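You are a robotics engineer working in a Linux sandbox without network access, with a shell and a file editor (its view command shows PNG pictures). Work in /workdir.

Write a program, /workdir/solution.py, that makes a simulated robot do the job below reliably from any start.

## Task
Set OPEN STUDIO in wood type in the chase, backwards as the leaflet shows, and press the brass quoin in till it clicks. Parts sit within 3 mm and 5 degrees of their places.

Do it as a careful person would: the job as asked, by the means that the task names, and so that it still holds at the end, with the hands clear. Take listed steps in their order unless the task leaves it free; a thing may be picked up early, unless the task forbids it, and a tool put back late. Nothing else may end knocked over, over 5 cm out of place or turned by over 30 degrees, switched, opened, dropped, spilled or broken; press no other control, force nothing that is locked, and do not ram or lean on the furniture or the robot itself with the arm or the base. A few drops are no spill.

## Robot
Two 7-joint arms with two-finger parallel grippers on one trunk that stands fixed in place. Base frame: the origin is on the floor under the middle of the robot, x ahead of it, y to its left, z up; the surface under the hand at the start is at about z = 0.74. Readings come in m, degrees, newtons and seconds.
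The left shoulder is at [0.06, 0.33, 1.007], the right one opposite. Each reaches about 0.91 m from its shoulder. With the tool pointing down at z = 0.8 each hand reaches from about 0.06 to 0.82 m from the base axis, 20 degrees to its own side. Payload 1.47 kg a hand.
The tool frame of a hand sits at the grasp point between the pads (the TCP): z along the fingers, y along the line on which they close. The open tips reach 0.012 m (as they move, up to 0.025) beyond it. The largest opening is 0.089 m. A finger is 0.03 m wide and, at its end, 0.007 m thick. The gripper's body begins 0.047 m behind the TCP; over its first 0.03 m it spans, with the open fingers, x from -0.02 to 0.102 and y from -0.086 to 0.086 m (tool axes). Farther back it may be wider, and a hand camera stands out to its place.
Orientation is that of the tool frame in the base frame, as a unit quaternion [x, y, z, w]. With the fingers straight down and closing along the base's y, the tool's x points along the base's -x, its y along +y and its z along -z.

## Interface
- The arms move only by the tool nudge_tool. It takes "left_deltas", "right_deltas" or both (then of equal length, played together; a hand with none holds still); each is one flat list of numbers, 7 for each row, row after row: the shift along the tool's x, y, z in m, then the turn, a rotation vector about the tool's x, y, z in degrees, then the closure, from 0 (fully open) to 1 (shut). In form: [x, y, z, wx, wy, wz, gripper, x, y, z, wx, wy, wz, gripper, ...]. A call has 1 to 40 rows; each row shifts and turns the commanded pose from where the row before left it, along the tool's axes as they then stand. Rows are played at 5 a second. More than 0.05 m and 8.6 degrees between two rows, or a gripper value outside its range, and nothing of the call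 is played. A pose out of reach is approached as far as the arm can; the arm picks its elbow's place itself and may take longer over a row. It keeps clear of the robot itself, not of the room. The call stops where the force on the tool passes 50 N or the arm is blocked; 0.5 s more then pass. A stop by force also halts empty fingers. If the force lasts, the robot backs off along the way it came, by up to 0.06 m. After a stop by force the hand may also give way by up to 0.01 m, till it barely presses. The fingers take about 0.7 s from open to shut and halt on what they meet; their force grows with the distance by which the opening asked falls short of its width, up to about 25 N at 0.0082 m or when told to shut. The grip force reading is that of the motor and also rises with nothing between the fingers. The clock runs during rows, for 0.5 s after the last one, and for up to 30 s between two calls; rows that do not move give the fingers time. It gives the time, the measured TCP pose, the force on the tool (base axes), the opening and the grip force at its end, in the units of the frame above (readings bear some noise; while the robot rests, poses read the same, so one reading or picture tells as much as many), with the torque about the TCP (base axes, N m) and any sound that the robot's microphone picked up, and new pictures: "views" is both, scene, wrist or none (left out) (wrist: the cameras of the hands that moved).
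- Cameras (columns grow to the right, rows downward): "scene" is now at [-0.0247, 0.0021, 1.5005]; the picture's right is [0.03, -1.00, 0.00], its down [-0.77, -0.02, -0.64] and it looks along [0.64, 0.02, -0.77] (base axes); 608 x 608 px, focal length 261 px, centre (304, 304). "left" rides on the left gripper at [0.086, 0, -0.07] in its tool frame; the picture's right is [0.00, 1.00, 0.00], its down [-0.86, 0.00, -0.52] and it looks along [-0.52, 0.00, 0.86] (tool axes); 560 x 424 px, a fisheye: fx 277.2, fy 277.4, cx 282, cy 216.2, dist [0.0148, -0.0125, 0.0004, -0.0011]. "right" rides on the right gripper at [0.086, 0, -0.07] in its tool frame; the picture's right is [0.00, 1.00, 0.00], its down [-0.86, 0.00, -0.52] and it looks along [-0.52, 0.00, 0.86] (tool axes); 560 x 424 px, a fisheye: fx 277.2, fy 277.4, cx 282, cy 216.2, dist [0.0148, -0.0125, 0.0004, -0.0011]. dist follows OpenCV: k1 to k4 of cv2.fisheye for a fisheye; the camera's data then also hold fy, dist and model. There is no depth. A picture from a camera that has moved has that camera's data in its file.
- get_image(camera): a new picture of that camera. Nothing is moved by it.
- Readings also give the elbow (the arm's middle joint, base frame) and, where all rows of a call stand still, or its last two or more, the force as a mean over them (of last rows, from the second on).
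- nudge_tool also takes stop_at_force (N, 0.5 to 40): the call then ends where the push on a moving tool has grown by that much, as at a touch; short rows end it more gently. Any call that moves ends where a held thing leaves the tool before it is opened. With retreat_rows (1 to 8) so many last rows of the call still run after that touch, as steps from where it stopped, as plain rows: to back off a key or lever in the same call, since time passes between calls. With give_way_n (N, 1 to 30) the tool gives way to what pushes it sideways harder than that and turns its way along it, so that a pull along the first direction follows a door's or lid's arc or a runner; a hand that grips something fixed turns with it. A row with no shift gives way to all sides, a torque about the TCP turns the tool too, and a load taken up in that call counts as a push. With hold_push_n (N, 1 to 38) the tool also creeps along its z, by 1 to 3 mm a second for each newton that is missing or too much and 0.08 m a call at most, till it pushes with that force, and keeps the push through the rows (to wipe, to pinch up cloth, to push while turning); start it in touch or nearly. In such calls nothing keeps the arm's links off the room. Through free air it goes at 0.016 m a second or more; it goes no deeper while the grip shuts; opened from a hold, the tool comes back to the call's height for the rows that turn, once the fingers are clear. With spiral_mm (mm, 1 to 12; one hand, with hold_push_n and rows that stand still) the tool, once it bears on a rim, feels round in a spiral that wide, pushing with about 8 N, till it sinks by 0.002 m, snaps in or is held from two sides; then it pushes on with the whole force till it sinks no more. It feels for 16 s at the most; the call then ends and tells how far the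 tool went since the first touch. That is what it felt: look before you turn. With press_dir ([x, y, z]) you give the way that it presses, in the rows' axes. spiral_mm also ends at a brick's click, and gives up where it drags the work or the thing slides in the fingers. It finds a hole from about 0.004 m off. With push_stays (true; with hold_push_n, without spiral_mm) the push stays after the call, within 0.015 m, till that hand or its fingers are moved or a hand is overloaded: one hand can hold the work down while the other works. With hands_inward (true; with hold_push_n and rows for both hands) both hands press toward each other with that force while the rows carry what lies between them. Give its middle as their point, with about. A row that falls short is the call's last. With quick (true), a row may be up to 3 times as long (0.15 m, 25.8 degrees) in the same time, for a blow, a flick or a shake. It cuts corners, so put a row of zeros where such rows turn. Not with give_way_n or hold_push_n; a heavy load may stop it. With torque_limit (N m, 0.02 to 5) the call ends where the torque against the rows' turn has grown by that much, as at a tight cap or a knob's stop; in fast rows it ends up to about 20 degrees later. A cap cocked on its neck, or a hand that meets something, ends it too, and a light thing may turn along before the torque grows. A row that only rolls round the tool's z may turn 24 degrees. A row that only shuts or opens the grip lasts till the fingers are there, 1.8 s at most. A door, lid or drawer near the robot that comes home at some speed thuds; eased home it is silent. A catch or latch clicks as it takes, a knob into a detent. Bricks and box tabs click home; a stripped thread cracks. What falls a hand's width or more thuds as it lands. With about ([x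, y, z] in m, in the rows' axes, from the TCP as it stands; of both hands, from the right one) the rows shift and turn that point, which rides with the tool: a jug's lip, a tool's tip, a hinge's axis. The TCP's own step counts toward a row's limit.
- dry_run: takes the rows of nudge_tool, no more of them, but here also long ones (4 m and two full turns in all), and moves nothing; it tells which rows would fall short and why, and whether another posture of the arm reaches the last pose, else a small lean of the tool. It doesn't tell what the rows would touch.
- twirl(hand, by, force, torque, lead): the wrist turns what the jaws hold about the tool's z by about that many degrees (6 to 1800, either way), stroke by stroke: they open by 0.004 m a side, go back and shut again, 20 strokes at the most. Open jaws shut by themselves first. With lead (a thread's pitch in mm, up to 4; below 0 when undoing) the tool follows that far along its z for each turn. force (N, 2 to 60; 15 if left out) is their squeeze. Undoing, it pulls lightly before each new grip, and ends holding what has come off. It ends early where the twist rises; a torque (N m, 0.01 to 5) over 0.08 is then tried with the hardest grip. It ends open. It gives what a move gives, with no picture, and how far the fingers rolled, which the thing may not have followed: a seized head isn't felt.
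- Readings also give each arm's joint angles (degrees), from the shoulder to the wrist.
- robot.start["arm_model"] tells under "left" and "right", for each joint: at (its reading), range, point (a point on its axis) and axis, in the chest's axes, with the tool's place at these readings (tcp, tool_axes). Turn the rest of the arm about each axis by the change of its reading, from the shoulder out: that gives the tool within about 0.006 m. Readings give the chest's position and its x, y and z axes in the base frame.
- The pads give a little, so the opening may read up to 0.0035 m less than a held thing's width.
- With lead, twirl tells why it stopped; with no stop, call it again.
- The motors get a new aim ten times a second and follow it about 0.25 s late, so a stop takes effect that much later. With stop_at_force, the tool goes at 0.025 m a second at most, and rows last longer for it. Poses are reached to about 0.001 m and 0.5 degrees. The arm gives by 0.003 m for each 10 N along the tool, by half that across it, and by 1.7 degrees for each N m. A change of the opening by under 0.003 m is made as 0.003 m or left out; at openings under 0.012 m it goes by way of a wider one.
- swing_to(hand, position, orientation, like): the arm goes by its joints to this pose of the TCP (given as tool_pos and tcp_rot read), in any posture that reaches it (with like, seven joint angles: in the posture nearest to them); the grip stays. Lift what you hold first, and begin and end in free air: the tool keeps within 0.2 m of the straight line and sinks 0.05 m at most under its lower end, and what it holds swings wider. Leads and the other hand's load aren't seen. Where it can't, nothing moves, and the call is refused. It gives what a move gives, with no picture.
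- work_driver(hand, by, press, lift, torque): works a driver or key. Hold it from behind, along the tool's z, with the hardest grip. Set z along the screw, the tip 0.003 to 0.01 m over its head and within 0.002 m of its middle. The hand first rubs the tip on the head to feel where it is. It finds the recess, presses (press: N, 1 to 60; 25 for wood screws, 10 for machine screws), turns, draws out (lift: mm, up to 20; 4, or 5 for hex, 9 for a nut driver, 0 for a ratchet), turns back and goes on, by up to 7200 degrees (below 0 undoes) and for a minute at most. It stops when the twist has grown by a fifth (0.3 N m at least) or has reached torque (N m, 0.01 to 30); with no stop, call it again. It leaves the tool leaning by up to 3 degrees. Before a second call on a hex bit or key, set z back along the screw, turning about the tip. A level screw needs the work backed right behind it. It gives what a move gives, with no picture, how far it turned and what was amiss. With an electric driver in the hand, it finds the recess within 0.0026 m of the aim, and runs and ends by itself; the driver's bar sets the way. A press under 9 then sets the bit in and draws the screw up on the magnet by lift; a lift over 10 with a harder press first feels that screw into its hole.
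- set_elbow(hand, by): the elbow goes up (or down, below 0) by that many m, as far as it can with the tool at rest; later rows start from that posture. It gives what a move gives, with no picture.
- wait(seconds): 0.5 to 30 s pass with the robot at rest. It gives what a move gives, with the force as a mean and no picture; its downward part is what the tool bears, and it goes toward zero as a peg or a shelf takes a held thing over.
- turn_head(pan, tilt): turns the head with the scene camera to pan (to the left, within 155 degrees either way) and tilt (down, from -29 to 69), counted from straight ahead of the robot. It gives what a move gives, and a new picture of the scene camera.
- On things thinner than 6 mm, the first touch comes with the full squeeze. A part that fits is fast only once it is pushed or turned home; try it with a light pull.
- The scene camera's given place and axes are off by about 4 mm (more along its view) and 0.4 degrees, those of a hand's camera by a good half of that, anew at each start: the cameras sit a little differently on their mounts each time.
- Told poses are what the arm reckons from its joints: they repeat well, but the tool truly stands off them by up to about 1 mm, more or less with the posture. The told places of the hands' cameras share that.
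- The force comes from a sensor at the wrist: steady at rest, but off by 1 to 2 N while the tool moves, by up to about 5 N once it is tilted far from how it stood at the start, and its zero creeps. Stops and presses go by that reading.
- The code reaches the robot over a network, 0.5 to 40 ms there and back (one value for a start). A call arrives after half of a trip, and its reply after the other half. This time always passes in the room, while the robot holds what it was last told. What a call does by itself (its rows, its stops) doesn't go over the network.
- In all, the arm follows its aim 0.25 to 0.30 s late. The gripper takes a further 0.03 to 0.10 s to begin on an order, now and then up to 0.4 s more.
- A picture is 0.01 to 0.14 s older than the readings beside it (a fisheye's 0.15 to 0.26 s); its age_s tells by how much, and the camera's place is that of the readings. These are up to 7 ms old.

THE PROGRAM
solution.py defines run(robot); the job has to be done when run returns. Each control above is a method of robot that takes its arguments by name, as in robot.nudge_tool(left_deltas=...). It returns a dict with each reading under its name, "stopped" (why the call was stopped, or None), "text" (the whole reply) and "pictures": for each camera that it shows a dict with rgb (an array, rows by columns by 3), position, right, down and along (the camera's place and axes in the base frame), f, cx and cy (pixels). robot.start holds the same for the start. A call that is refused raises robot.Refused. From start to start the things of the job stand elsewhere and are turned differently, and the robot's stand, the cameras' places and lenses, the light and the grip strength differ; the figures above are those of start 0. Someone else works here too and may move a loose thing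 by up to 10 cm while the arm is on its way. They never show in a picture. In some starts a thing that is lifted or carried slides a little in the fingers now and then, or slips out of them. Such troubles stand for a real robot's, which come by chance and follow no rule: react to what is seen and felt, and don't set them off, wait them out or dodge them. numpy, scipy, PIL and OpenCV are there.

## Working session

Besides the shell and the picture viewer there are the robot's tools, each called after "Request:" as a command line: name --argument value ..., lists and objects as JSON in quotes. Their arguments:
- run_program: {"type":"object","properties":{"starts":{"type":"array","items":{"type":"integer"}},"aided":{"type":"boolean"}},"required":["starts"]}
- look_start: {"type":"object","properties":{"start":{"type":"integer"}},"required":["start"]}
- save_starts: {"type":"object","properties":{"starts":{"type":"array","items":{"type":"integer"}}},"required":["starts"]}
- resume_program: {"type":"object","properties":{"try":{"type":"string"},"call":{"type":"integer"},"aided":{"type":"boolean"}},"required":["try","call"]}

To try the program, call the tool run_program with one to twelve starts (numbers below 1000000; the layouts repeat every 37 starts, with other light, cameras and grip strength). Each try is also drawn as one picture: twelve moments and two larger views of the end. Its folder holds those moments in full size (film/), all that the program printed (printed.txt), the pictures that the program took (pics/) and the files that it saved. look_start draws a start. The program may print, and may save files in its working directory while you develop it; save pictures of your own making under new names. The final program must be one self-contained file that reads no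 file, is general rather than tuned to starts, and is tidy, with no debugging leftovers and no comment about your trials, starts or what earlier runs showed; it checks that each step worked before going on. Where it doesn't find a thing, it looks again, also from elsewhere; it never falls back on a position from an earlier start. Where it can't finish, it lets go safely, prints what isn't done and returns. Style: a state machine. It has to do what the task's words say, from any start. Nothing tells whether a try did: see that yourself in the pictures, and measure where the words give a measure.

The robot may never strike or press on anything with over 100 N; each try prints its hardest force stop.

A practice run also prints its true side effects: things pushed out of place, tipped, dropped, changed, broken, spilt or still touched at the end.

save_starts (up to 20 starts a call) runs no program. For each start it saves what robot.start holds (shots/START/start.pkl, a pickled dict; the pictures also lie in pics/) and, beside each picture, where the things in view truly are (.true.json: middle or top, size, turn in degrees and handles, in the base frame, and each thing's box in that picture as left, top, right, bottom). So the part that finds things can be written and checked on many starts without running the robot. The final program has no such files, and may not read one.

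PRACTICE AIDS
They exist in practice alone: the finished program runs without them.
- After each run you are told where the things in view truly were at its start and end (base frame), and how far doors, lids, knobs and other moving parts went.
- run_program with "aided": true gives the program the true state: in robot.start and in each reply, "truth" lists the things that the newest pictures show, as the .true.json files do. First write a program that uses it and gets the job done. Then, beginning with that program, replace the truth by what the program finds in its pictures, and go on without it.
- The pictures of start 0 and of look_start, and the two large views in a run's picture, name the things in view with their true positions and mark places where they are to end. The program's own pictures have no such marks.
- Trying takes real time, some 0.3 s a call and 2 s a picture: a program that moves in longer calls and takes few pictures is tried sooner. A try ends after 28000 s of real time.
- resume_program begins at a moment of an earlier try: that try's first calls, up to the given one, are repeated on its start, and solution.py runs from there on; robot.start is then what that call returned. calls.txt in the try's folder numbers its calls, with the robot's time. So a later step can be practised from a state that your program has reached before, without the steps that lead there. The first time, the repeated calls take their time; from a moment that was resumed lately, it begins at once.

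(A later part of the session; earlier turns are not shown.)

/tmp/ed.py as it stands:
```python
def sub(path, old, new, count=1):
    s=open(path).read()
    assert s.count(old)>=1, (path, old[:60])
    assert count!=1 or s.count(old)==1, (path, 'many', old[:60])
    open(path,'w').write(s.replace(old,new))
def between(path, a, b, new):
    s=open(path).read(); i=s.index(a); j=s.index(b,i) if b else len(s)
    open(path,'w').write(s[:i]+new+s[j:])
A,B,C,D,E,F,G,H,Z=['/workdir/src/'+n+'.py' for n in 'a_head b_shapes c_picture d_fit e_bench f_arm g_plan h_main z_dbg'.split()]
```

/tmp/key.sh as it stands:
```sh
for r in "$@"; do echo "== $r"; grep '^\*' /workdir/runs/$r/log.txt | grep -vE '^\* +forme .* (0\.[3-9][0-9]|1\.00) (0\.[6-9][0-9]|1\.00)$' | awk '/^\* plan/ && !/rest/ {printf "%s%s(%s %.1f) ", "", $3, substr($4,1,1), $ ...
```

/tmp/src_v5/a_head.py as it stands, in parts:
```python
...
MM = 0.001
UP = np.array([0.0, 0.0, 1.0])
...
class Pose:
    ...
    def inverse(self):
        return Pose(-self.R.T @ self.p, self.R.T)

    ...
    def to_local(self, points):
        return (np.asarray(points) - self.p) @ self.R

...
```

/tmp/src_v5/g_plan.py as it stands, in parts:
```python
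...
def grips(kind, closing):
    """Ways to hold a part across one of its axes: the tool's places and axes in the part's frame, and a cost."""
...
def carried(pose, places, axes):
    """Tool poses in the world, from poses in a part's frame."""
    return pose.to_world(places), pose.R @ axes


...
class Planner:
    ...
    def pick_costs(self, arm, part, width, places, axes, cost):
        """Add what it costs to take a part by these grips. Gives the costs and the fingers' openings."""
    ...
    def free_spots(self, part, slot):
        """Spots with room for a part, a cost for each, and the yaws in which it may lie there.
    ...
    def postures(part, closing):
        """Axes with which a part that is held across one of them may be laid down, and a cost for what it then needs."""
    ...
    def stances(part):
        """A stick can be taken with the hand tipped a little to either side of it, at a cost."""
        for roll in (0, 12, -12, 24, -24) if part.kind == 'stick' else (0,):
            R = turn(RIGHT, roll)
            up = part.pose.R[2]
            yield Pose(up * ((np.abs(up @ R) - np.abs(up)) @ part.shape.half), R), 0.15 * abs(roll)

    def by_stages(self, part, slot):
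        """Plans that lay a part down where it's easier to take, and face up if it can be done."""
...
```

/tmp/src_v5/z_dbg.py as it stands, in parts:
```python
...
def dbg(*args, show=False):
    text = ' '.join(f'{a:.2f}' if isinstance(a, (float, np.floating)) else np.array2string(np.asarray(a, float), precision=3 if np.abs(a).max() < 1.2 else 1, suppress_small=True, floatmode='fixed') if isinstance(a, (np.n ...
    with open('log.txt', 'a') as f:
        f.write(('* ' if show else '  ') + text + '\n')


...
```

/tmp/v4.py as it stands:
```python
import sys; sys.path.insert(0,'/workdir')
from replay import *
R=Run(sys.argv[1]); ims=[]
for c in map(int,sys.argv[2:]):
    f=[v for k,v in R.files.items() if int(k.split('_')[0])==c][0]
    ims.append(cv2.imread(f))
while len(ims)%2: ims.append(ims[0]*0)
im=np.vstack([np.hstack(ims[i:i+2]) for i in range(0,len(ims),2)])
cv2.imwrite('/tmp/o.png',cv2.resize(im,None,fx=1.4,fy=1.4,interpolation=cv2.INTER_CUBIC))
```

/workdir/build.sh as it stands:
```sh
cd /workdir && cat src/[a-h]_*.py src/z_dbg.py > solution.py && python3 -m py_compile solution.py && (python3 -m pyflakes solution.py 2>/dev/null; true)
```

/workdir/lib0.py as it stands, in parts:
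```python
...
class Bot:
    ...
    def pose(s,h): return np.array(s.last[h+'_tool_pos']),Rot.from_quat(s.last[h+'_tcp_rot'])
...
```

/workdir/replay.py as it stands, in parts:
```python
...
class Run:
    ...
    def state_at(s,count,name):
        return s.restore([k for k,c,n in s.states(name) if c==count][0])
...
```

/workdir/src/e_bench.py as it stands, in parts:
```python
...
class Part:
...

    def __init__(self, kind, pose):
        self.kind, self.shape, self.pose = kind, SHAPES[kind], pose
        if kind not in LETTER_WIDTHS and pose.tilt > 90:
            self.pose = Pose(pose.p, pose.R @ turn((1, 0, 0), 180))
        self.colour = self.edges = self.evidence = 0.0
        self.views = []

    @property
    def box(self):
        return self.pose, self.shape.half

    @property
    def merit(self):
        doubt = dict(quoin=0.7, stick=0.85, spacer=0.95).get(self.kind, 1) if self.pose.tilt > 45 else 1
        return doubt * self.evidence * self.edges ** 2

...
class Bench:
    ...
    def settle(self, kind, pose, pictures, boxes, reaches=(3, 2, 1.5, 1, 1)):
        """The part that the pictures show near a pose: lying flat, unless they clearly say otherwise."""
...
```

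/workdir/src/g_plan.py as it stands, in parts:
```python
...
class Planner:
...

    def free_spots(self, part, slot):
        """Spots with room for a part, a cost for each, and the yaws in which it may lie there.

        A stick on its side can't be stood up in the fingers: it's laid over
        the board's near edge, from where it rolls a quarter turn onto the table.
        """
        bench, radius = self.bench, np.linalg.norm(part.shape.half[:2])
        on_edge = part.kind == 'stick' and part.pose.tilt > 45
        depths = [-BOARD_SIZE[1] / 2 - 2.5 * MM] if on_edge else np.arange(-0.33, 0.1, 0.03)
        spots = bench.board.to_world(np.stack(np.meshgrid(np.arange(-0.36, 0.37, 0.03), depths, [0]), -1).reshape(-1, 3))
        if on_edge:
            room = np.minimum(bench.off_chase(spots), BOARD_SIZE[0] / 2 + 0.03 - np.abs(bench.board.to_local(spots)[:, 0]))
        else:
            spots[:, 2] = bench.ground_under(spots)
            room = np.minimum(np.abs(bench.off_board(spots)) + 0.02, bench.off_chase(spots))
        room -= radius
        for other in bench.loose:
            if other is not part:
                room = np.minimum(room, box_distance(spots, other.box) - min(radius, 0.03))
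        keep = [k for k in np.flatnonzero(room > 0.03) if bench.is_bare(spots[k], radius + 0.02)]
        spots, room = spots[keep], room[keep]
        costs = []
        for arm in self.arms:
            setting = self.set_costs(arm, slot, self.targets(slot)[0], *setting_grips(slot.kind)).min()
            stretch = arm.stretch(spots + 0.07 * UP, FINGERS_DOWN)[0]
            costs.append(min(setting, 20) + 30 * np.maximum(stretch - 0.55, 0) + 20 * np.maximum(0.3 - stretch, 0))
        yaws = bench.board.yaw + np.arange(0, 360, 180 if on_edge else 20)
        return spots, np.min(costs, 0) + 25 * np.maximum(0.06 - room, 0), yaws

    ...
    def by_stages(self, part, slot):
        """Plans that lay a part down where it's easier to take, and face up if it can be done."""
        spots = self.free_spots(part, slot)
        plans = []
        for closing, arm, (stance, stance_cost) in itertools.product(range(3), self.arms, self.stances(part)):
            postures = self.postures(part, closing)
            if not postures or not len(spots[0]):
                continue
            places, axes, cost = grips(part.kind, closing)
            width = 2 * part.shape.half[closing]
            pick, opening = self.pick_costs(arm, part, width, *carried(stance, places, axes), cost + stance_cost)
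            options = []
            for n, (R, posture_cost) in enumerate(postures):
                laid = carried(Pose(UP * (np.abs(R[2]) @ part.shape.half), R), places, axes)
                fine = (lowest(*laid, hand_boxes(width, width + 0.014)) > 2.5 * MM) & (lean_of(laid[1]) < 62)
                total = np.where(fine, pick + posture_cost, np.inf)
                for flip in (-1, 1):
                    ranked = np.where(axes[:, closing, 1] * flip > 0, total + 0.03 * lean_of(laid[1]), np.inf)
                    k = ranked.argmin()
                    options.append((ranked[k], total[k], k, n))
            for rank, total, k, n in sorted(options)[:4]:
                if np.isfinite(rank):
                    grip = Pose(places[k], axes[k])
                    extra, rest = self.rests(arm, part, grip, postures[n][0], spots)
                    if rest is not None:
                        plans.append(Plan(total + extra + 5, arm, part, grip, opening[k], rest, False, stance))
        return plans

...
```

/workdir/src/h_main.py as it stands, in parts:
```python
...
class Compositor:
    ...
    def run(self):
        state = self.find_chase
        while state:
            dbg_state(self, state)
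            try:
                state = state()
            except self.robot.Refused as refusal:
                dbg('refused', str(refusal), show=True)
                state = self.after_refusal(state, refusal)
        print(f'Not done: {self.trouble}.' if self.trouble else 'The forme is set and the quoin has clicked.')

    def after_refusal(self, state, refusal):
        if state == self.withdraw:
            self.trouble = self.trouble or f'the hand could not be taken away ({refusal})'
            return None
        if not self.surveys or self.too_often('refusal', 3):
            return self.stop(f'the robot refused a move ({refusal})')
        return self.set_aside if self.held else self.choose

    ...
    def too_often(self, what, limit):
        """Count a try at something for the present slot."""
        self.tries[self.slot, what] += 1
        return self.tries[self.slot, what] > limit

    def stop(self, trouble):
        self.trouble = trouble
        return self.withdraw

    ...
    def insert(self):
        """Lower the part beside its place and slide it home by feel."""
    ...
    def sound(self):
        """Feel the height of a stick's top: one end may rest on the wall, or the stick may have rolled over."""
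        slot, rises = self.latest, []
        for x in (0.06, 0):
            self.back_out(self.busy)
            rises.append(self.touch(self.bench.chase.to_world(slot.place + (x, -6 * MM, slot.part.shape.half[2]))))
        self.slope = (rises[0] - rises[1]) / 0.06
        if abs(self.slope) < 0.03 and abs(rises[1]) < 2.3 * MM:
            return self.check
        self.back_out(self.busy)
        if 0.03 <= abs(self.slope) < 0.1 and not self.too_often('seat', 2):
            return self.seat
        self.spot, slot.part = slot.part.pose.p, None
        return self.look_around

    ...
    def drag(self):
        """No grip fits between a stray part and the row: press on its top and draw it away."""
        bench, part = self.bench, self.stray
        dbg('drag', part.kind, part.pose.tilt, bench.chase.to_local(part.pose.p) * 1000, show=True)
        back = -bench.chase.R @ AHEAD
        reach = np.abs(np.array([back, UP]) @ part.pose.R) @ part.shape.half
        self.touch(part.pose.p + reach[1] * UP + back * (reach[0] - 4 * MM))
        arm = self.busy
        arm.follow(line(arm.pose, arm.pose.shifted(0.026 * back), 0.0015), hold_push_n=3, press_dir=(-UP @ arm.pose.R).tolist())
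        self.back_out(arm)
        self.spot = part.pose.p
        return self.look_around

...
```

Request:
run_program --starts '[93,86,79,40]'

```text
start 93: the program ran to its end; ended at 939 s after 351 calls; force stops 0; side effects: none; picture: runs/016_start93/film.png
truly, at the start (base frame, m): wooden spacer middle [0.72, 0.208, 0.761], turned 57.0 degrees; letter o type middle [0.391, -0.365, 0.752], turned 20.0 degrees; letter p type middle [0.718, -0.023, 0.764], turned -58.0 degrees; letter e type middle [0.74, -0.171, 0.764], turned 147.0 degrees; letter n type middle [0.397, -0.031, 0.752], turned 70.0 degrees; wooden spacer middle [0.48, -0.268, 0.761], turned -104.0 degrees; furniture stick middle [0.523, 0.306, 0.761], turned 7.0 degrees; letter s type middle [0.39, 0.185, 0.752], turned -32.0 degrees; letter t type middle [0.702, -0.094, 0.764], turned 108.0 degrees; letter u type middle [0.511, -0.343, 0.764], turned -3.0 degrees; letter d type middle [0.443, 0.072, 0.76], turned -60.0 degrees; letter i type middle [0.387, -0.217, 0.752], turned 13.0 degrees; letter o type middle [0.606, 0.099, 0.764], turned -88.0 degrees; furniture stick middle [0.699, -0.305, 0.761], turned -151.0 degrees; spring quoin middle [0.404, -0.107, 0.751], turned 56.0 degrees; iron chase middle [0.54, -0.07, 0.759], turned -90.0 degrees
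truly, at the end (base frame, m): wooden spacer middle [0.586, -0.002, 0.765], turned -90.0 degrees; letter o type middle [0.586, -0.113, 0.768], turned 90.0 degrees; letter p type middle [0.586, -0.084, 0.768], turned -90.0 degrees; letter e type middle [0.586, -0.057, 0.768], turned -90.0 degrees; letter n type middle [0.586, -0.029, 0.768], turned 90.0 degrees; wooden spacer middle [0.586, -0.139, 0.765], turned 90.0 degrees; furniture stick middle [0.558, -0.07, 0.765], turned -90.0 degrees; letter s type middle [0.53, -0.136, 0.768], turned 90.0 degrees; letter t type middle [0.53, -0.11, 0.768], turned -90.0 degrees; letter u type middle [0.53, -0.082, 0.768], turned -90.0 degrees; letter d type middle [0.53, -0.052, 0.768], turned -90.0 degrees; letter i type middle [0.53, -0.03, 0.768], turned 90.0 degrees; letter o type middle [0.53, -0.008, 0.768], turned 90.0 degrees; furniture stick middle [0.502, -0.07, 0.765], turned 90.0 degrees; spring quoin middle [0.484, -0.07, 0.767], turned -90.0 degrees; watercolour block middle [0.48, -0.6, 0.748], turned -105.0 degrees
The forme is set and the quoin has clicked.

start 86: the program ran to its end; ended at 953 s after 357 calls; force stops 0; side effects: none; picture: runs/016_start86/film.png
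truly, at the start (base frame, m): wooden spacer middle [0.554, 0.086, 0.761], turned 73.0 degrees; letter o type middle [0.428, -0.286, 0.752], turned -178.0 degrees; letter p type middle [0.585, 0.222, 0.764], turned 92.0 degrees; letter e type middle [0.601, -0.529, 0.764], turned -49.0 degrees; letter n type middle [0.386, 0.02, 0.752], turned -12.0 degrees; wooden spacer middle [0.642, -0.403, 0.761], turned -117.0 degrees; furniture stick middle [0.408, 0.108, 0.756], turned -28.0 degrees; letter s type middle [0.478, 0.225, 0.764], turned 11.0 degrees; letter t type middle [0.41, -0.087, 0.752], turned 118.0 degrees; letter u type middle [0.732, -0.324, 0.764], turned -41.0 degrees; letter d type middle [0.713, 0.118, 0.764], turned 162.0 degrees; letter i type middle [0.58, -0.317, 0.764], turned -3.0 degrees; letter o type middle [0.434, 0.03, 0.757], turned -11.0 degrees; furniture stick middle [0.724, -0.196, 0.761], turned 77.0 degrees; spring quoin middle [0.415, -0.369, 0.751], turned -3.0 degrees; iron chase middle [0.54, -0.17, 0.759], turned -90.0 degrees
truly, at the end (base frame, m): wooden spacer middle [0.586, -0.239, 0.765], turned -90.0 degrees; letter o type middle [0.53, -0.107, 0.768], turned -90.0 degrees; letter p type middle [0.586, -0.184, 0.768], turned -90.0 degrees; letter e type middle [0.586, -0.157, 0.768], turned -90.0 degrees; letter n type middle [0.586, -0.129, 0.768], turned -90.0 degrees; wooden spacer middle [0.586, -0.101, 0.765], turned 90.0 degrees; furniture stick middle [0.558, -0.17, 0.765], turned 90.0 degrees; letter s type middle [0.53, -0.236, 0.768], turned -90.0 degrees; letter t type middle [0.53, -0.21, 0.768], turned -90.0 degrees; letter u type middle [0.53, -0.182, 0.768], turned -90.0 degrees; letter d type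 middle [0.53, -0.152, 0.768], turned -90.0 degrees; letter i type middle [0.53, -0.13, 0.768], turned 90.0 degrees; letter o type middle [0.586, -0.213, 0.768], turned -90.0 degrees; furniture stick middle [0.502, -0.17, 0.765], turned -90.0 degrees; spring quoin middle [0.484, -0.17, 0.767], turned -90.0 degrees; watercolour block middle [0.48, -0.7, 0.748], turned -105.0 degrees
The forme is set and the quoin has clicked.

start 79: the program ran to its end; ended at 1100 s after 399 calls; force stops 0; side effects: none; picture: runs/016_start79/film.png
truly, at the start (base frame, m): wooden spacer middle [0.682, 0.267, 0.761], turned -2.0 degrees; letter o type middle [0.636, -0.33, 0.764], turned 176.0 degrees; letter p type middle [0.854, 0.116, 0.764], turned 134.0 degrees; letter e type middle [0.71, 0.089, 0.764], turned -152.0 degrees; letter n type middle [0.575, 0.215, 0.752], turned -141.0 degrees; wooden spacer middle [0.745, -0.214, 0.761], turned -101.0 degrees; furniture stick middle [0.776, 0.262, 0.761], turned 116.0 degrees; letter s type middle [0.577, 0.105, 0.752], turned -13.0 degrees; letter t type middle [0.829, -0.304, 0.764], turned 169.0 degrees; letter u type middle [0.544, -0.166, 0.752], turned 12.0 degrees; letter d type middle [0.575, 0.276, 0.752], turned -173.0 degrees; letter i type middle [0.555, -0.414, 0.752], turned -27.0 degrees; letter o type middle [0.548, -0.046, 0.752], turned -6.0 degrees; furniture stick middle [0.717, -0.403, 0.761], turned 73.0 degrees; spring quoin middle [0.852, -0.025, 0.763], turned 98.0 degrees; iron chase middle [0.69, -0.07, 0.759], turned -90.0 degrees
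truly, at the end (base frame, m): wooden spacer middle [0.736, -0.002, 0.765], turned 90.0 degrees; letter o type middle [0.736, -0.113, 0.768], turned -90.0 degrees; letter p type middle [0.736, -0.084, 0.768], turned -90.0 degrees; letter e type middle [0.736, -0.057, 0.768], turned -90.0 degrees; letter n type middle [0.736, -0.029, 0.768], turned -90.0 degrees; wooden spacer middle [0.736, -0.139, 0.765], turned -90.0 degrees; furniture stick middle [0.652, -0.07, 0.765], turned 90.0 degrees; letter s type middle [0.68, -0.136, 0.768], turned -90.0 degrees; letter t type middle [0.68, -0.11, 0.768], turned -90.0 degrees; letter u type middle [0.68, -0.082, 0.768], turned -90.0 degrees; letter d type middle [0.68, -0.052, 0.768], turned -90.0 degrees; letter i type middle [0.68, -0.03, 0.768], turned 90.0 degrees; letter o type middle [0.68, -0.007, 0.768], turned -90.0 degrees; furniture stick middle [0.708, -0.069, 0.765], turned -90.0 degrees; spring quoin middle [0.634, -0.07, 0.767], turned -90.0 degrees; watercolour block middle [0.63, -0.6, 0.748], turned -105.0 degrees
The forme is set and the quoin has clicked.

start 40: the program crashed; ended at 709 s after 235 calls; force stops 0; side effects: none; picture: runs/016_start40/film.png
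truly, at the start (base frame, m): wooden spacer middle [0.517, 0.178, 0.761], turned -130.0 degrees; letter o type middle [0.716, -0.261, 0.764], turned 73.0 degrees; letter p type middle [0.55, 0.326, 0.764], turned 157.0 degrees; letter e type middle [0.73, -0.176, 0.764], turned -7.0 degrees; letter n type middle [0.413, 0.094, 0.752], turned -90.0 degrees; wooden spacer middle [0.526, -0.38, 0.761], turned 32.0 degrees; furniture stick middle [0.694, 0.195, 0.761], turned 94.0 degrees; letter s type middle [0.64, 0.165, 0.764], turned -100.0 degrees; letter t type middle [0.689, -0.111, 0.764], turned -91.0 degrees; letter u type middle [0.523, -0.459, 0.764], turned 35.0 degrees; letter d type middle [0.421, 0.181, 0.752], turned 125.0 degrees; letter i type middle [0.418, -0.227, 0.752], turned 112.0 degrees; letter o type middle [0.726, -0.025, 0.764], turned 151.0 degrees; furniture stick middle [0.406, -0.364, 0.756], turned 154.0 degrees; spring quoin middle [0.641, 0.099, 0.763], turned 55.0 degrees; iron chase middle [0.54, -0.07, 0.759], turned -90.0 degrees
truly, at the end (base frame, m): wooden spacer middle [0.586, -0.002, 0.765], turned -90.0 degrees; letter o type middle [0.716, -0.261, 0.764], turned 73.0 degrees; letter p type middle [0.585, -0.084, 0.768], turned -90.0 degrees; letter e type middle [0.585, -0.057, 0.768], turned -90.0 degrees; letter n type middle [0.586, -0.028, 0.768], turned -91.0 degrees; wooden spacer middle [0.586, -0.139, 0.765], turned -90.0 degrees; furniture stick middle [0.544, -0.015, 0.771], turned -92.0 degrees; letter s type middle [0.64, 0.165, 0.764], turned -100.0 degrees; letter t type middle [0.689, -0.111, 0.764], turned -91.0 degrees; letter u type middle [0.523, -0.459, 0.764], turned 35.0 degrees; letter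 d type middle [0.421, 0.181, 0.752], turned 125.0 degrees; letter i type middle [0.418, -0.227, 0.752], turned 112.0 degrees; letter o type middle [0.586, -0.113, 0.768], turned 90.0 degrees; furniture stick middle [0.406, -0.364, 0.756], turned 154.0 degrees; spring quoin middle [0.641, 0.099, 0.763], turned 55.0 degrees; watercolour block middle [0.55, -0.6, 0.748], turned -73.0 degrees
Traceback (most recent call last):
  File "solution.py", line 2122, in run
    Compositor(dbg_robot(robot)).run()
    ~~~~~~~~~~~~~~~~~~~~~~~~~~~~~~~~^^
  File "solution.py", line 1554, in run
    state = state()
  File "solution.py", line 1707, in survey
    bench.discover(pictures, fallen=self.surveys > 1)
    ~~~~~~~~~~~~~~^^^^^^^^^^^^^^^^^^^^^^^^^^^^^^^^^^^
  File "solution.py", line 942, in discover
    parts = [part, self.identify(pictures[k], pixel, kinds, pictures, True)]
                   ~~~~~~~~~~~~~^^^^^^^^^^^^^^^^^^^^^^^^^^^^^^^^^^^^^^^^^^^
  File "solution.py", line 882, in identify
    part = self.best_reading(max(parts, key=lambda part: part.merit), boxes)
  File "solution.py", line 904, in best_reading
    rival = max((self.settle(other.kind, other.pose, views, boxes) for other in others), key=lambda other: other.merit)
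ValueError: max() iterable argument is empty
```

```bash
cd /workdir && sh /tmp/key.sh 016_start93 016_start86 016_start79 | cut -c1-170; echo; grep -A200 'plan stick' runs/016_start40/log.txt | grep -vE 'forme [^s]|forme spacer|follow' | cut -c1-190
```

```text
== 016_start93
* chase [ 0.540 -0.070  0.756] found S N I D/21 O U O T P E spacer stick stick spacer quoin
spacer(r 0.2) O(r 0.1) P(l 1.7) 
*   forme P [ 1.9 -0.3] 1.36 0.00 0.30
* around 4 S N I D/21 O U T E stick stick spacer quoin
E(r 1.1) 
*   forme E [-1.9  0.1] 0.02 0.20 0.63
N(r 0.1) spacer(l 1.7) 
* in hand [ 0.2  0.0 -6.2] [-0.1  5.0  0.2] 0.91 0.92 chase True [-0.4 -1.3] -90.13
stick(l 2.2) 
* INJECT flick [-2.3  0.2  0.0]
* touched [ 0.602 -0.183 -0.676] left [89.8 -0.0  0.0] True
* touched [ 0.235 -0.083 -0.572] left [89.8 -0.0  0.0] True
S(l 0.5) T(r 1.4) 
* in hand [ 0.1 -0.0 -3.5] [ 0.178  0.616 -0.019] 0.51 0.76 chase True [-0.376 -0.172] -89.76
U(r 0.8) D(r 1.5) 
* missed 0.00
D(r 1.5) 
* not there
* around 4 I O stick quoin D
D(r 0.9) I(r 1.6) O(l 0.7) stick(r 2.4) 
* INJECT stick offset 2.39
* touched [ 0.974 -0.261  0.043] right [-90.0  -0.0   0.0] True
* touched [ 0.322 -0.260 -0.151] right [-90.0  -0.0   0.0] True
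quoin(r 1.4) 
* touched [-0.1  0.5  1.4] right [90.1 -0.0  0.0] True
* heard: snap
* push 22 [-8.6 -4.9 22.0] 1

== 016_start86
* chase [ 0.540 -0.171  0.757] found T E P O/25 N O I S D U spacer spacer stick stick/6 quoin
spacer(r 0.2) O(r 0.1) 
* not there
* around 4 T E P O/25 N I S D U spacer stick stick/6 quoin O
O(r 0.9) P(l 1.4) E(r 0.1) 
* lost stopped in row 6 (right hand): the held thing left the tool; the commanded pose is now the measured one 0.00
* around 4 T N I S D U spacer stick stick/6 quoin O E
E(r 0.1) N(r 0.1) spacer(r 1.5) stick(r 2.4) 
* INJECT flick [-1.9  1.3  0.8]
* touched [ 0.682 -0.087 -0.562] right [90.0 -0.0  0.0] True
* touched [ 0.112  0.613 -0.558] right [90.0 -0.0  0.0] True
S(r 1.4) T(r 0.8) U(r 1.0) 
* in hand [-0.7 -0.1 -3.8] [ 0.3  3.7 -0.3] 0.32 0.65 chase True [-0.145 -0.155] -89.98
* plan D left 6.73 [0.713 0.117 0.764] tool [71.8  0.0  0.0] tip [ 0.0  0.0 -4.5] rest
D(l 0.9) I(r 1.6) O(r 0.7) stick(r 3.7) 
* INJECT flick [-2.1  1.9  0.0]
* touched [ 0.036  0.059 -0.754] right [-90.0  -0.0   0.0] True
* touched [ 0.659 -0.041 -0.547] right [-90.0  -0.0   0.0] True
quoin(r 1.4) 
* touched [0.157 0.088 0.749] right [90.1 -0.0  0.0] True
* heard: snap
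* push 22 [-7.0 -0.7 21.5] 1

== 016_start79
* chase [ 0.691 -0.070  0.754] found E I U D O N S O T P stick spacer spacer stick quoin
spacer(r 1.6) O(r 0.8) 
* plan P left 11.06 [0.854 0.116 0.762] tool [134.5 -45.0   0.0] tip [-6.0  0.0  3.0] rest
P(r 1.1) E(r 2.8) N(l 3.4) 
* in hand [ -3.1  -0.0 -10.1] [  0.2 -32.7  -0.1] 0.60 0.97 chase True [-0.028 -0.929] -89.86
* around 4 I U D O S T stick spacer stick quoin N
* plan N left 8.35 [0.573 0.225 0.750] tool [-79.3  -0.0  -0.0] tip [ 0.0  4.0 -3.0] rest
N(r 1.9) 
* plan spacer left 10.62 [0.681 0.267 0.759] tool [177.8  -0.0  -0.0] tip [ 0.0  0.0 -5.5] rest
spacer(r 4.0) stick(r 3.1) 
* lost stopped in row 9 (right hand): the held thing left the tool; the commanded pose is now the measured one 0.00
* around 4 I U D O S T stick quoin stick
stick(r 3.1) 
* INJECT flick [-2.6 -0.3  0.7]
* touched [-0.1  0.5  1.5] right [90.2 -0.0  0.0] True
* touched [0.683 0.340 1.022] right [90.3  1.9 -4.6] True
S(r 0.8) T(r 3.5) U(r 0.8) D(l 3.0) I(r 1.8) 
*   forme I [ 1.6 -0.4] -7.67 0.23 0.30
*   forme O [-0.746  0.437] -2.11 0.47 0.36
*   forme P [0.399 0.598] -0.58 0.46 0.36
*   forme E [ 0.138 -0.033] 0.24 0.45 0.39
*   forme N [-0.780  0.462] -0.22 0.42 0.41
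*   forme S [ 0.945 -0.043] 0.85 0.36 0.42
*   forme T [ 1.3 -0.8] 1.49 0.48 0.34
*   forme U [1.2 0.8] 0.50 0.39 0.39
*   forme D [ 0.4 -1.7] 0.59 0.47 0.38
* around 4 O stick quoin
O(r 1.3) stick(l 5.2) 
* INJECT flick [-2.7  0.7 -0.2]
* touched [ 0.5 -0.3  1.6] right [-89.8  -0.0   0.0] True
* touched [0.6 0.0 1.5] right [-89.8  -0.0   0.0] True
* plan quoin right 10.83 [ 0.853 -0.025  0.761] tool [-171.5  -45.0    0.0] tip [ 0.0 -4.0  4.0] rest
quoin(r 1.4) 
* touched [0.5 0.2 3.1] right [90.0 -0.0  0.0] True
* heard: snap
* push 22 [-9.8 -5.9 22.2] 1


* plan stick left 2.17 [0.693 0.195 0.761] tool [-85.5   0.0   0.0] tip [0.0 0.0 3.5] 
  approach 170 72s
  seen stick [ 1.3 -0.7  0.0] -0.25 0.00 0.99 0.93
  grip 171 72s
  at pick [-0.157  0.009  0.605] 
  gap 0.00 [ 0.000 -0.200  0.600]
  carry 174 72s
  recover 175 72s
* lost stopped in row 23 (left hand): the held thing left the tool; the commanded pose is now the measured one 0.00
  look_around 177 72s
* around 4 D I U S T O stick/6 quoin stick/90
  choose 181 80s
  plan_pick 181 80s
  drag 181 84s
* drag stick 89.81 [-57.5   6.5  14.3]
* touched [-0.1  0.4 -5.1] left [-89.9  -0.0   0.0] False
  look_around 187 84s
* around 4 D I U S T O stick/6 quoin stick/90
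  choose 191 93s
  plan_pick 191 93s
  drag 191 97s
* drag stick 89.91 [-56.5   5.4  14.3]
* touched [-0.4  0.4 -6.3] left [-89.9  -0.0   0.0] False
  look_around 197 97s
* around 4 D I U S T O stick/6 quoin stick/90
  choose 201 106s
  plan_pick 201 106s
  choose 203 110s
  plan_pick 203 110s
  survey 203 115s
  fixed 0.83 [539.6 -70.1 755.9] -90.41 [605.7 -69.6 751.9] 0.63 0.59
* chase [ 0.540 -0.070  0.756] found D I T O U S stick/5 stick/90 quoin
  choose 220 140s
  plan_pick 220 140s
  choose 221 144s
  plan_pick 221 144s
  survey 221 149s
  fixed 0.71 [540.5 -70.4 755.5] -90.04 [605.4 -69.9 751.5] 0.65 0.68
```

```bash
cd /workdir && python3 /tmp/v4.py 016_start40 178 179 180 181
```

```text
(no output)
```

View /tmp/o.png

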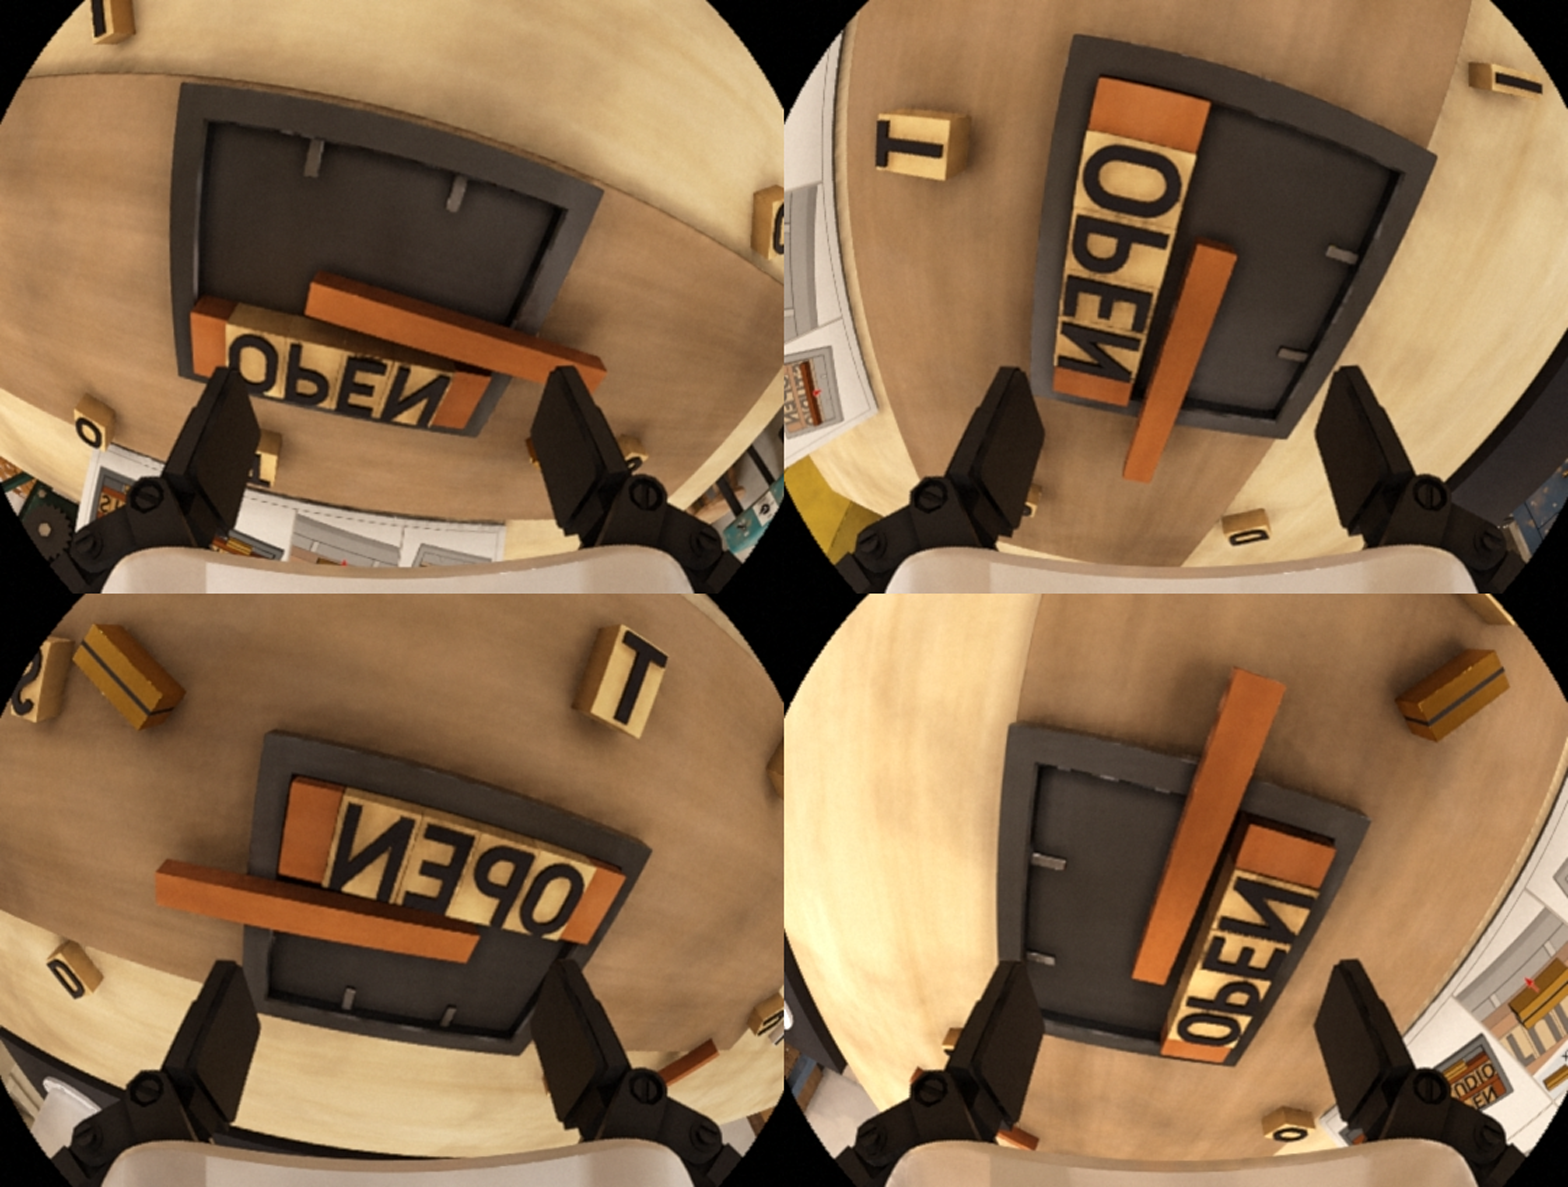

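```bash
cd /workdir && cat /tmp/cmd2.py; python3 /tmp/cmd2.py 016_start40 182 187; cat > /tmp/p1.py <<'E'
import sys; sys.path.insert(0,'/workdir')
from replay import *
R=Run('016_start40'); C=R.state_at(181,'plan_pick'); b=C.bench; P=C.planner; slot=C.slot
part=[p for p in b.loose if p.kind=='stick' and p.pose.tilt>45][0]
print(b.chase.to_local(part.pose.p)*1000, (b.chase.inverse()@part.pose).R)
spots=P.free_spots(part,slot); print(b.board.to_local(spots[0]),spots[1])
for closing in range(3):
    print(closing,[c for _,c in P.postures(part,closing)])
    if not P.postures(part,closing): continue
    for arm in C.arms:
        for st,c in P.stances(part):
            pl,ax,co=grips('stick',closing)
            pick,op=P.pick_costs(arm,part,2*part.shape.half[closing],*carried(st,pl,ax),co+c)
            k=pick.argmin(); print(arm.name,c,np.isfinite(pick).sum(),pick[k],pl[k]*1000)
print(P.by_stages(part,slot))
E
python3 /tmp/p1.py
```

```text
import sys; sys.path.insert(0,'/workdir')
from replay import *
n=sys.argv[1]; lo,hi=map(int,sys.argv[2:4])
R=Run(n); state=''; C=R.restore([k for k,c,nm in R.states() if c<=lo][-1]); ch=C.bench.chase
for c,e in R.items:
    if e[2][0]=='state': state=e[2][1]
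    if e[2][0]=='call' and e[2][1]=='nudge_tool' and lo<=c<=hi:
        _,name,kw,r=decode(e,{},R,lambda n:None); a='left' if 'left_deltas' in kw else 'right'
        print(c,state,a[0],len(kw[a+'_deltas'])//7,ch.to_local(r[a+'_tool_pos'])*1000,'gap %.1f'%(r[a+'_finger_gap']*1000),'F',np.array(r[a+'_contact_force'])@ch.R,'t %.1f'%r['time'],'STOP' if r['stopped'] else '')
182 drag l 2 [-57.45  -1.26  93.49] gap 0.0 F [0.3 0.1 0.5] t 499.5 
183 drag l 1 [-57.45  -1.26  93.49] gap 0.0 F [-0.1  0.1  0.4] t 500.3 
184 drag l 6 [-57.65  -1.45  67.69] gap 0.0 F [ 0.1 -0.2  0.3] t 502.1 
185 drag l 24 [-57.95  -1.05  48.69] gap 0.0 F [0.2 0.2 0.5] t 507.5 
186 drag l 18 [-57.49 -25.75  36.48] gap 0.0 F [-0.1  0.3  0.3] t 511.7 
187 drag l 5 [-57.99 -26.06  93.18] gap 0.0 F [ 0.2  0.1 -0.1] t 513.3 
[-57.53   6.46  14.28] [[-0.99  0.1   0.03]
 [ 0.03 -0.01  1.  ]
 [ 0.1   0.99  0.  ]]
[[ 0.24 -0.15  0.  ]] [2.85]
0 []
1 []
2 [12]
left 0.0 521 1.8181714226197672 [43.3  20.58  0.  ]
left 1.7999999999999998 252 4.185692504411969 [43.3  23.58  0.  ]
left 1.7999999999999998 422 3.9620500146856363 [27.3  25.08  0.  ]
left 3.5999999999999996 102 7.389613985006624 [62.55 18.44  0.  ]
left 3.5999999999999996 385 5.845348568688707 [ 3.3  26.58  0.  ]
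right 0.0 340 1.8181714226197672 [43.3  20.58  0.  ]
right 1.7999999999999998 136 4.185692504411969 [43.3  23.58  0.  ]
right 1.7999999999999998 345 3.9620500146856363 [27.3  25.08  0.  ]
right 3.5999999999999996 18 9.790163628798656 [44.7  26.58  0.  ]
right 3.5999999999999996 351 5.845348568688707 [ 3.3  26.58  0.  ]
[]
```

```bash
cd /workdir && for r in runs/01[1-6]*; do echo $r $(grep -m2 mount $r/log.txt | cut -c9-50) $(grep -m1 fixed $r/log.txt | cut -c9-45) $(grep -E 'touch' $r/log.txt | tail -1 | cut -c1-34); done
```

```text
runs/011_start2 [ 86.2 -0.5 -71.7] 0.77 [ 81.8 0.4 -68.1] 0.76 0.96 [ 539.5 -169.3 758.7] -89.94 [
runs/011_start3 [ 87.1 -1.5 -69.9] 0.74 [ 81.9 -1.8 -67.1] 0.78 0.94 [540.1 -69.6 754.8] -90.15 [605. __pycache__ build.sh build_fault.sh dev.py lib0.py pics replay.py runs shots show_truth.py solution.py src start0 vis.py touch [ 0.2 -0.6 2.0]
runs/011_start4 [ 83.9 0.5 -67.9] 0.74 [ 86.8 0.4 -74.9] 0.82 0.96 [ 590.2 -170.1 756.4] -90.11 [ __pycache__ build.sh build_fault.sh dev.py lib0.py pics replay.py runs shots show_truth.py solution.py src start0 vis.py touch [ 0.753 -0.093 0.747]
runs/011_start6 [ 82.4 -0.2 -68.3] 0.73 [ 87.7 -0.3 -68.2] 0.80 0.93 [539.9 -69.8 755.9] -89.98 [605. __pycache__ build.sh build_fault.sh dev.py lib0.py pics replay.py runs shots show_truth.py solution.py src start0 vis.py touch [0.000 0.197 0.733]
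runs/012_start1 [ 82.6 -0.4 -68.2] 0.74 [ 85.2 -1.7 -74.1] 0.73 0.96 [540.0 79.9 755.1] -90.26 [604. __pycache__ build.sh build_fault.sh dev.py lib0.py pics replay.py runs shots show_truth.py solution.py src start0 vis.py touch [ 0.542 -0.024 0.828] [89
runs/012_start10 [ 85.2 2.1 -66.5] 0.70 [ 89.3 0.6 -74.4] 0.73 0.95 [539.5 -19.7 755.4] -90.26 [604. __pycache__ build.sh build_fault.sh dev.py lib0.py pics replay.py runs shots show_truth.py solution.py src start0 vis.py touch [ 0.7 -0.1 1.6] [90.1 -0.
runs/012_start11 [ 85.4 2.6 -71.1] 0.73 [ 81.7 0.4 -64.7] 0.71 0.93 [ 589.5 -170.5 755.8] -89.96 [ __pycache__ build.sh build_fault.sh dev.py lib0.py pics replay.py runs shots show_truth.py solution.py src start0 vis.py touch [0.892 0.313 1.121] [90.1
runs/012_start12 [ 83.5 1.4 -67.6] 0.73 [ 85.1 -0.2 -70.9] 0.75 0.94 [ 539.4 -169.7 756.2] -89.89 [
runs/012_start13 [ 88.7 0.8 -74.3] 0.79 [ 82.8 0.5 -70.8] 0.70 0.96 [538.6 -20.8 755.0] -89.99 [603. __pycache__ build.sh build_fault.sh dev.py lib0.py pics replay.py runs shots show_truth.py solution.py src start0 vis.py touch [ 1.0 -0.5 2.0] [89.8 -0.
runs/012_start14 [ 85.8 -0.9 -68.0] 0.71 [ 88.5 1.1 -69.6] 0.77 0.95 [ 539.9 -119.5 755.7] -90.01 [
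runs/012_start15 [ 86.9 -1.5 -69.7] 0.75 [ 88.8 1.6 -69.3] 0.79 0.96 [ 539.5 -120.2 755.8] -90.08 [ __pycache__ build.sh build_fault.sh dev.py lib0.py pics replay.py runs shots show_truth.py solution.py src start0 vis.py touch [-0.252 -0.338 1.120] [90
runs/012_start7 [ 86.9 0.0 -72.4] 0.81 [ 88.8 -0.3 -70.0] 0.76 0.96 [ 538.8 -119.9 756.2] -89.94 [ __pycache__ build.sh build_fault.sh dev.py lib0.py pics replay.py runs shots show_truth.py solution.py src start0 vis.py touch [0.687 0.676 0.688] [90.0
runs/013_start12 [ 83.5 1.4 -67.6] 0.73 [ 85.0 -0.2 -70.9] 0.75 0.95 [ 540.1 -169.8 755.8] -90.02 [ __pycache__ build.sh build_fault.sh dev.py lib0.py pics replay.py runs shots show_truth.py solution.py src start0 vis.py touch [-0.0 -0.1 1.7] [89.7 -0.
runs/013_start14 [ 85.8 -0.9 -68.0] 0.72 [ 88.5 1.1 -69.6] 0.76 0.95 [ 539.6 -119.6 755.4] -89.80 [ __pycache__ build.sh build_fault.sh dev.py lib0.py pics replay.py runs shots show_truth.py solution.py src start0 vis.py touch [ 0.3 -0.7 1.7] [89.8 -0.
runs/013_start15 [ 86.9 -1.5 -69.7] 0.75 [ 88.8 1.6 -69.3] 0.79 0.96 [ 539.2 -120.3 756.1] -90.06 [ __pycache__ build.sh build_fault.sh dev.py lib0.py pics replay.py runs shots show_truth.py solution.py src start0 vis.py touch [ 0.3 -0.1 1.4] [89.9 -0.
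runs/013_start16 [ 87.4 -0.9 -71.4] 0.75 [ 87.4 -1.4 -71.3] 0.73 0.96 [589.2 -20.1 756.3] -89.97 [654. __pycache__ build.sh build_fault.sh dev.py lib0.py pics replay.py runs shots show_truth.py solution.py src start0 vis.py touch [ 0.3 -0.2 1.2] [90.0 -0.
runs/013_start17 [ 84.9 0.8 -70.8] 0.73 [ 84.4 1.7 -70.7] 0.76 0.94 [589.8 -69.9 755.2] -90.11 [654. __pycache__ build.sh build_fault.sh dev.py lib0.py pics replay.py runs shots show_truth.py solution.py src start0 vis.py touch [-0.4 -0.6 1.5] [-90.1 -
runs/013_start18 [ 84.4 0.8 -66.9] 0.75 [ 88.2 -2.2 -74.9] 0.78 0.95 [588.7 -70.1 755.3] -90.07 [653. __pycache__ build.sh build_fault.sh dev.py lib0.py pics replay.py runs shots show_truth.py solution.py src start0 vis.py touch [ 0.1 -0.1 1.5] [-90.0 -
runs/013_start19 [ 81.5 -1.8 -65.7] 0.75 [ 84.8 -2.3 -69.5] 0.78 0.96 [539.1 -69.7 755.9] -89.79 [602.
runs/013_start7 [ 87.0 0.0 -72.4] 0.80 [ 88.8 -0.3 -70.0] 0.76 0.96 [ 539.7 -119.9 755.6] -90.00 [ __pycache__ build.sh build_fault.sh dev.py lib0.py pics replay.py runs shots show_truth.py solution.py src start0 vis.py touch [0.0 0.3 1.3] [-90.1 -0.0
runs/014_start1 [ 82.6 -0.4 -68.2] 0.73 [ 85.3 -1.7 -74.1] 0.74 0.96 [540.0 79.6 755.0] -90.28 [605. __pycache__ build.sh build_fault.sh dev.py lib0.py pics replay.py runs shots show_truth.py solution.py src start0 vis.py touch [0.8 0.2 1.8] [-90.2 -0.0
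runs/014_start10 [ 85.2 2.1 -66.5] 0.71 [ 89.2 0.6 -74.4] 0.72 0.95 [539.5 -19.6 755.4] -90.06 [604. __pycache__ build.sh build_fault.sh dev.py lib0.py pics replay.py runs shots show_truth.py solution.py src start0 vis.py touch [0.0 0.2 1.5] [90.0 -0.0
runs/014_start9 [ 86.2 0.4 -73.9] 0.78 [ 80.9 0.9 -67.6] 0.74 0.96 [ 539.9 -119.9 755.4] -89.91 [ __pycache__ build.sh build_fault.sh dev.py lib0.py pics replay.py runs shots show_truth.py solution.py src start0 vis.py touch [-0.1 0.5 1.7] [89.9 -0.
runs/015_start12 [ 83.5 1.4 -67.6] 0.73 [ 85.1 -0.2 -70.9] 0.75 0.95 [ 539.3 -169.7 756.2] -89.93 [ __pycache__ build.sh build_fault.sh dev.py lib0.py pics replay.py runs shots show_truth.py solution.py src start0 vis.py touch [0.062 0.282 0.772] [89.7
runs/015_start19 [ 81.5 -1.8 -65.7] 0.75 [ 84.8 -2.3 -69.5] 0.79 0.96 [538.9 -69.4 755.6] -89.81 [603. __pycache__ build.sh build_fault.sh dev.py lib0.py pics replay.py runs shots show_truth.py solution.py src start0 vis.py touch [0.6 0.2 1.7] [89.9 -0.0
runs/015_start42 [ 86.2 0.8 -71.8] 0.71 [ 85.4 -1.3 -71.5] 0.71 0.93 [690.6 -70.7 755.3] -90.10 [755. __pycache__ build.sh build_fault.sh dev.py lib0.py pics replay.py runs shots show_truth.py solution.py src start0 vis.py touch [ 0.478 -0.042 1.022] [89
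runs/015_start43 [ 85.9 2.3 -72.2] 0.74 [ 87.1 -2.6 -69.8] 0.73 0.95 [538.9 -71.1 756.2] -89.87 [604. __pycache__ build.sh build_fault.sh dev.py lib0.py pics replay.py runs shots show_truth.py solution.py src start0 vis.py touch [ 0.358 -0.868 1.160] [90
runs/015_start49 [ 89.1 -2.4 -76.2] 0.77 [ 85.7 1.5 -75.1] 0.78 0.94 [ 540.1 -169.3 755.2] -90.11 [ __pycache__ build.sh build_fault.sh dev.py lib0.py pics replay.py runs shots show_truth.py solution.py src start0 vis.py touch [0.3 0.1 1.7] [90.0 -0.0
runs/015_start56 [ 85.1 1.1 -71.5] 0.75 [ 85.1 1.8 -71.8] 0.72 0.95 [539.6 -70.1 756.0] -89.89 [605. __pycache__ build.sh build_fault.sh dev.py lib0.py pics replay.py runs shots show_truth.py solution.py src start0 vis.py touch [0.942 0.153 0.919] [90.1
runs/016_start40 [ 84.4 -0.0 -68.9] 0.73 [ 84.4 0.4 -67.7] 0.74 0.95 [540.1 -70.3 755.9] -89.85 [605. __pycache__ build.sh build_fault.sh dev.py lib0.py pics replay.py runs shots show_truth.py solution.py src start0 vis.py touched [-0.4 0.4 -6.3] left [-
runs/016_start79 [ 85.4 0.3 -72.1] 0.77 [ 85.7 1.4 -70.2] 0.76 0.94 [690.7 -69.6 754.2] -89.83 [755. __pycache__ build.sh build_fault.sh dev.py lib0.py pics replay.py runs shots show_truth.py solution.py src start0 vis.py touched [0.5 0.2 3.1] right [90.
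runs/016_start86 [ 83.7 -0.8 -69.5] 0.73 [ 86.2 2.5 -70.4] 0.77 0.96 [ 539.7 -170.6 756.5] -89.99 [ __pycache__ build.sh build_fault.sh dev.py lib0.py pics replay.py runs shots show_truth.py solution.py src start0 vis.py touched [0.157 0.088 0.749] righ
runs/016_start93 [ 88.7 1.2 -71.1] 0.75 [ 86.7 -0.1 -72.4] 0.80 0.96 [539.9 -69.9 756.0] -89.90 [604. __pycache__ build.sh build_fault.sh dev.py lib0.py pics replay.py runs shots show_truth.py solution.py src start0 vis.py touched [-0.1 0.5 1.4] right [
```

```bash
cd /workdir && cat > /tmp/e2.py <<'E'
import sys; sys.path.insert(0,'/tmp')
from ed import *
sub(E,'''        rival = max((self.settle(other.kind, other.pose, views, boxes) for other in others), key=lambda other: other.merit)
''','''        rivals = [self.settle(other.kind, other.pose, views, boxes) for other in others]
        rival = max(rivals, key=lambda other: other.merit, default=part)
''')
sub(G,'''    def free_spots(self, part, slot):
        """Spots with room for a part, a cost for each, and the yaws in which it may lie there.

        A stick on its side can't be stood up in the fingers: it's laid over
        the board's near edge, from where it rolls a quarter turn onto the table.
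        """
        bench, radius = self.bench, np.linalg.norm(part.shape.half[:2])
        on_edge = part.kind == 'stick' and part.pose.tilt > 45
''','''    def free_spots(self, part, slot, on_edge=False):
        """Spots with room for a part, a cost for each, and the yaws in which it may lie there."""
        bench, radius = self.bench, np.linalg.norm(part.shape.half[:2])
''')
sub(G,'''        """Plans that lay a part down where it's easier to take, and face up if it can be done."""
        spots = self.free_spots(part, slot)
        plans = []
''','''        """Plans that lay a part down where it's easier to take, and face up if it can be done.

        A stick on its side can't be stood up in the fingers. If there is room, it's
        laid over the board's near edge, from where it rolls a quarter turn onto the table.
        """
        on_side = part.kind == 'stick' and part.pose.tilt > 45
        plans = self.to_spots(part, self.free_spots(part, slot, on_edge=True)) if on_side else []
        return plans or self.to_spots(part, self.free_spots(part, slot))

    def to_spots(self, part, spots):
        """Plans that take a part to one of the given free spots."""
        plans = []
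''')
sub(H,'''        reach = np.abs(np.array([back, UP]) @ part.pose.R) @ part.shape.half
''','''        reach = 1 / (np.abs(np.array([back, UP]) @ part.pose.R) / part.shape.half).max(1)
''')
sub(H,"abs(self.slope) < 0.03 and abs(rises[1]) < 2.3 * MM:","abs(self.slope) < 0.03 and -2 * MM < rises[1] < 3 * MM:")
sub(H,'''            except self.robot.Refused as refusal:
                dbg('refused', str(refusal), show=True)
                state = self.after_refusal(state, refusal)
''','''            except (self.robot.Refused, ArithmeticError, LookupError, ValueError) as error:
                dbg('ERROR', __import__('traceback').format_exc(), show=True)
                state = self.after_error(state, error)
''')
between(H,'    def after_refusal(','    @property','''    def after_error(self, state, error):
        """A move was refused or a step couldn't be worked out: start that step afresh, a few times."""
        if state == self.withdraw:
            self.trouble = self.trouble or f'the hand could not be taken away ({error})'
            return None
        if not (self.bench and self.bench.survey) or self.too_often('error', 3):
            return self.stop(f'a step kept failing ({error})')
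        return self.set_aside if self.held else self.choose

''')
E
python3 /tmp/e2.py && sh build.sh && sed -i 's/^print(P.by_stages.*/for p in P.by_stages(part,slot): print(p.cost,p.arm.name,p.goal.p,p.grip.p*1000)/' /tmp/p1.py && python3 /tmp/p1.py | tail -12
```

```text
26.269182845977898 left [0.54 0.14 0.76] [ 3.3  26.58  0.  ]
26.269182845977898 left [0.54 0.14 0.76] [ 3.3  26.58  0.  ]
22.008240534420562 right [ 0.58 -0.31  0.76] [43.3  23.58  0.  ]
22.008240534420562 right [ 0.58 -0.31  0.76] [43.3  23.58  0.  ]
24.090326912064445 right [ 0.58 -0.31  0.76] [43.3  23.58  0.  ]
24.090326912064445 right [ 0.58 -0.31  0.76] [43.3  23.58  0.  ]
23.898609186931967 right [ 0.58 -0.31  0.76] [27.3  25.08  0.  ]
23.898609186931967 right [ 0.58 -0.31  0.76] [27.3  25.08  0.  ]
29.69236969782803 right [ 0.58 -0.31  0.76] [44.7  26.58  0.  ]
29.69236969782803 right [ 0.58 -0.31  0.76] [44.7  26.58  0.  ]
25.82975558687758 right [ 0.58 -0.31  0.76] [ 3.3  26.58  0.  ]
25.82975558687758 right [ 0.58 -0.31  0.76] [ 3.3  26.58  0.  ]
```

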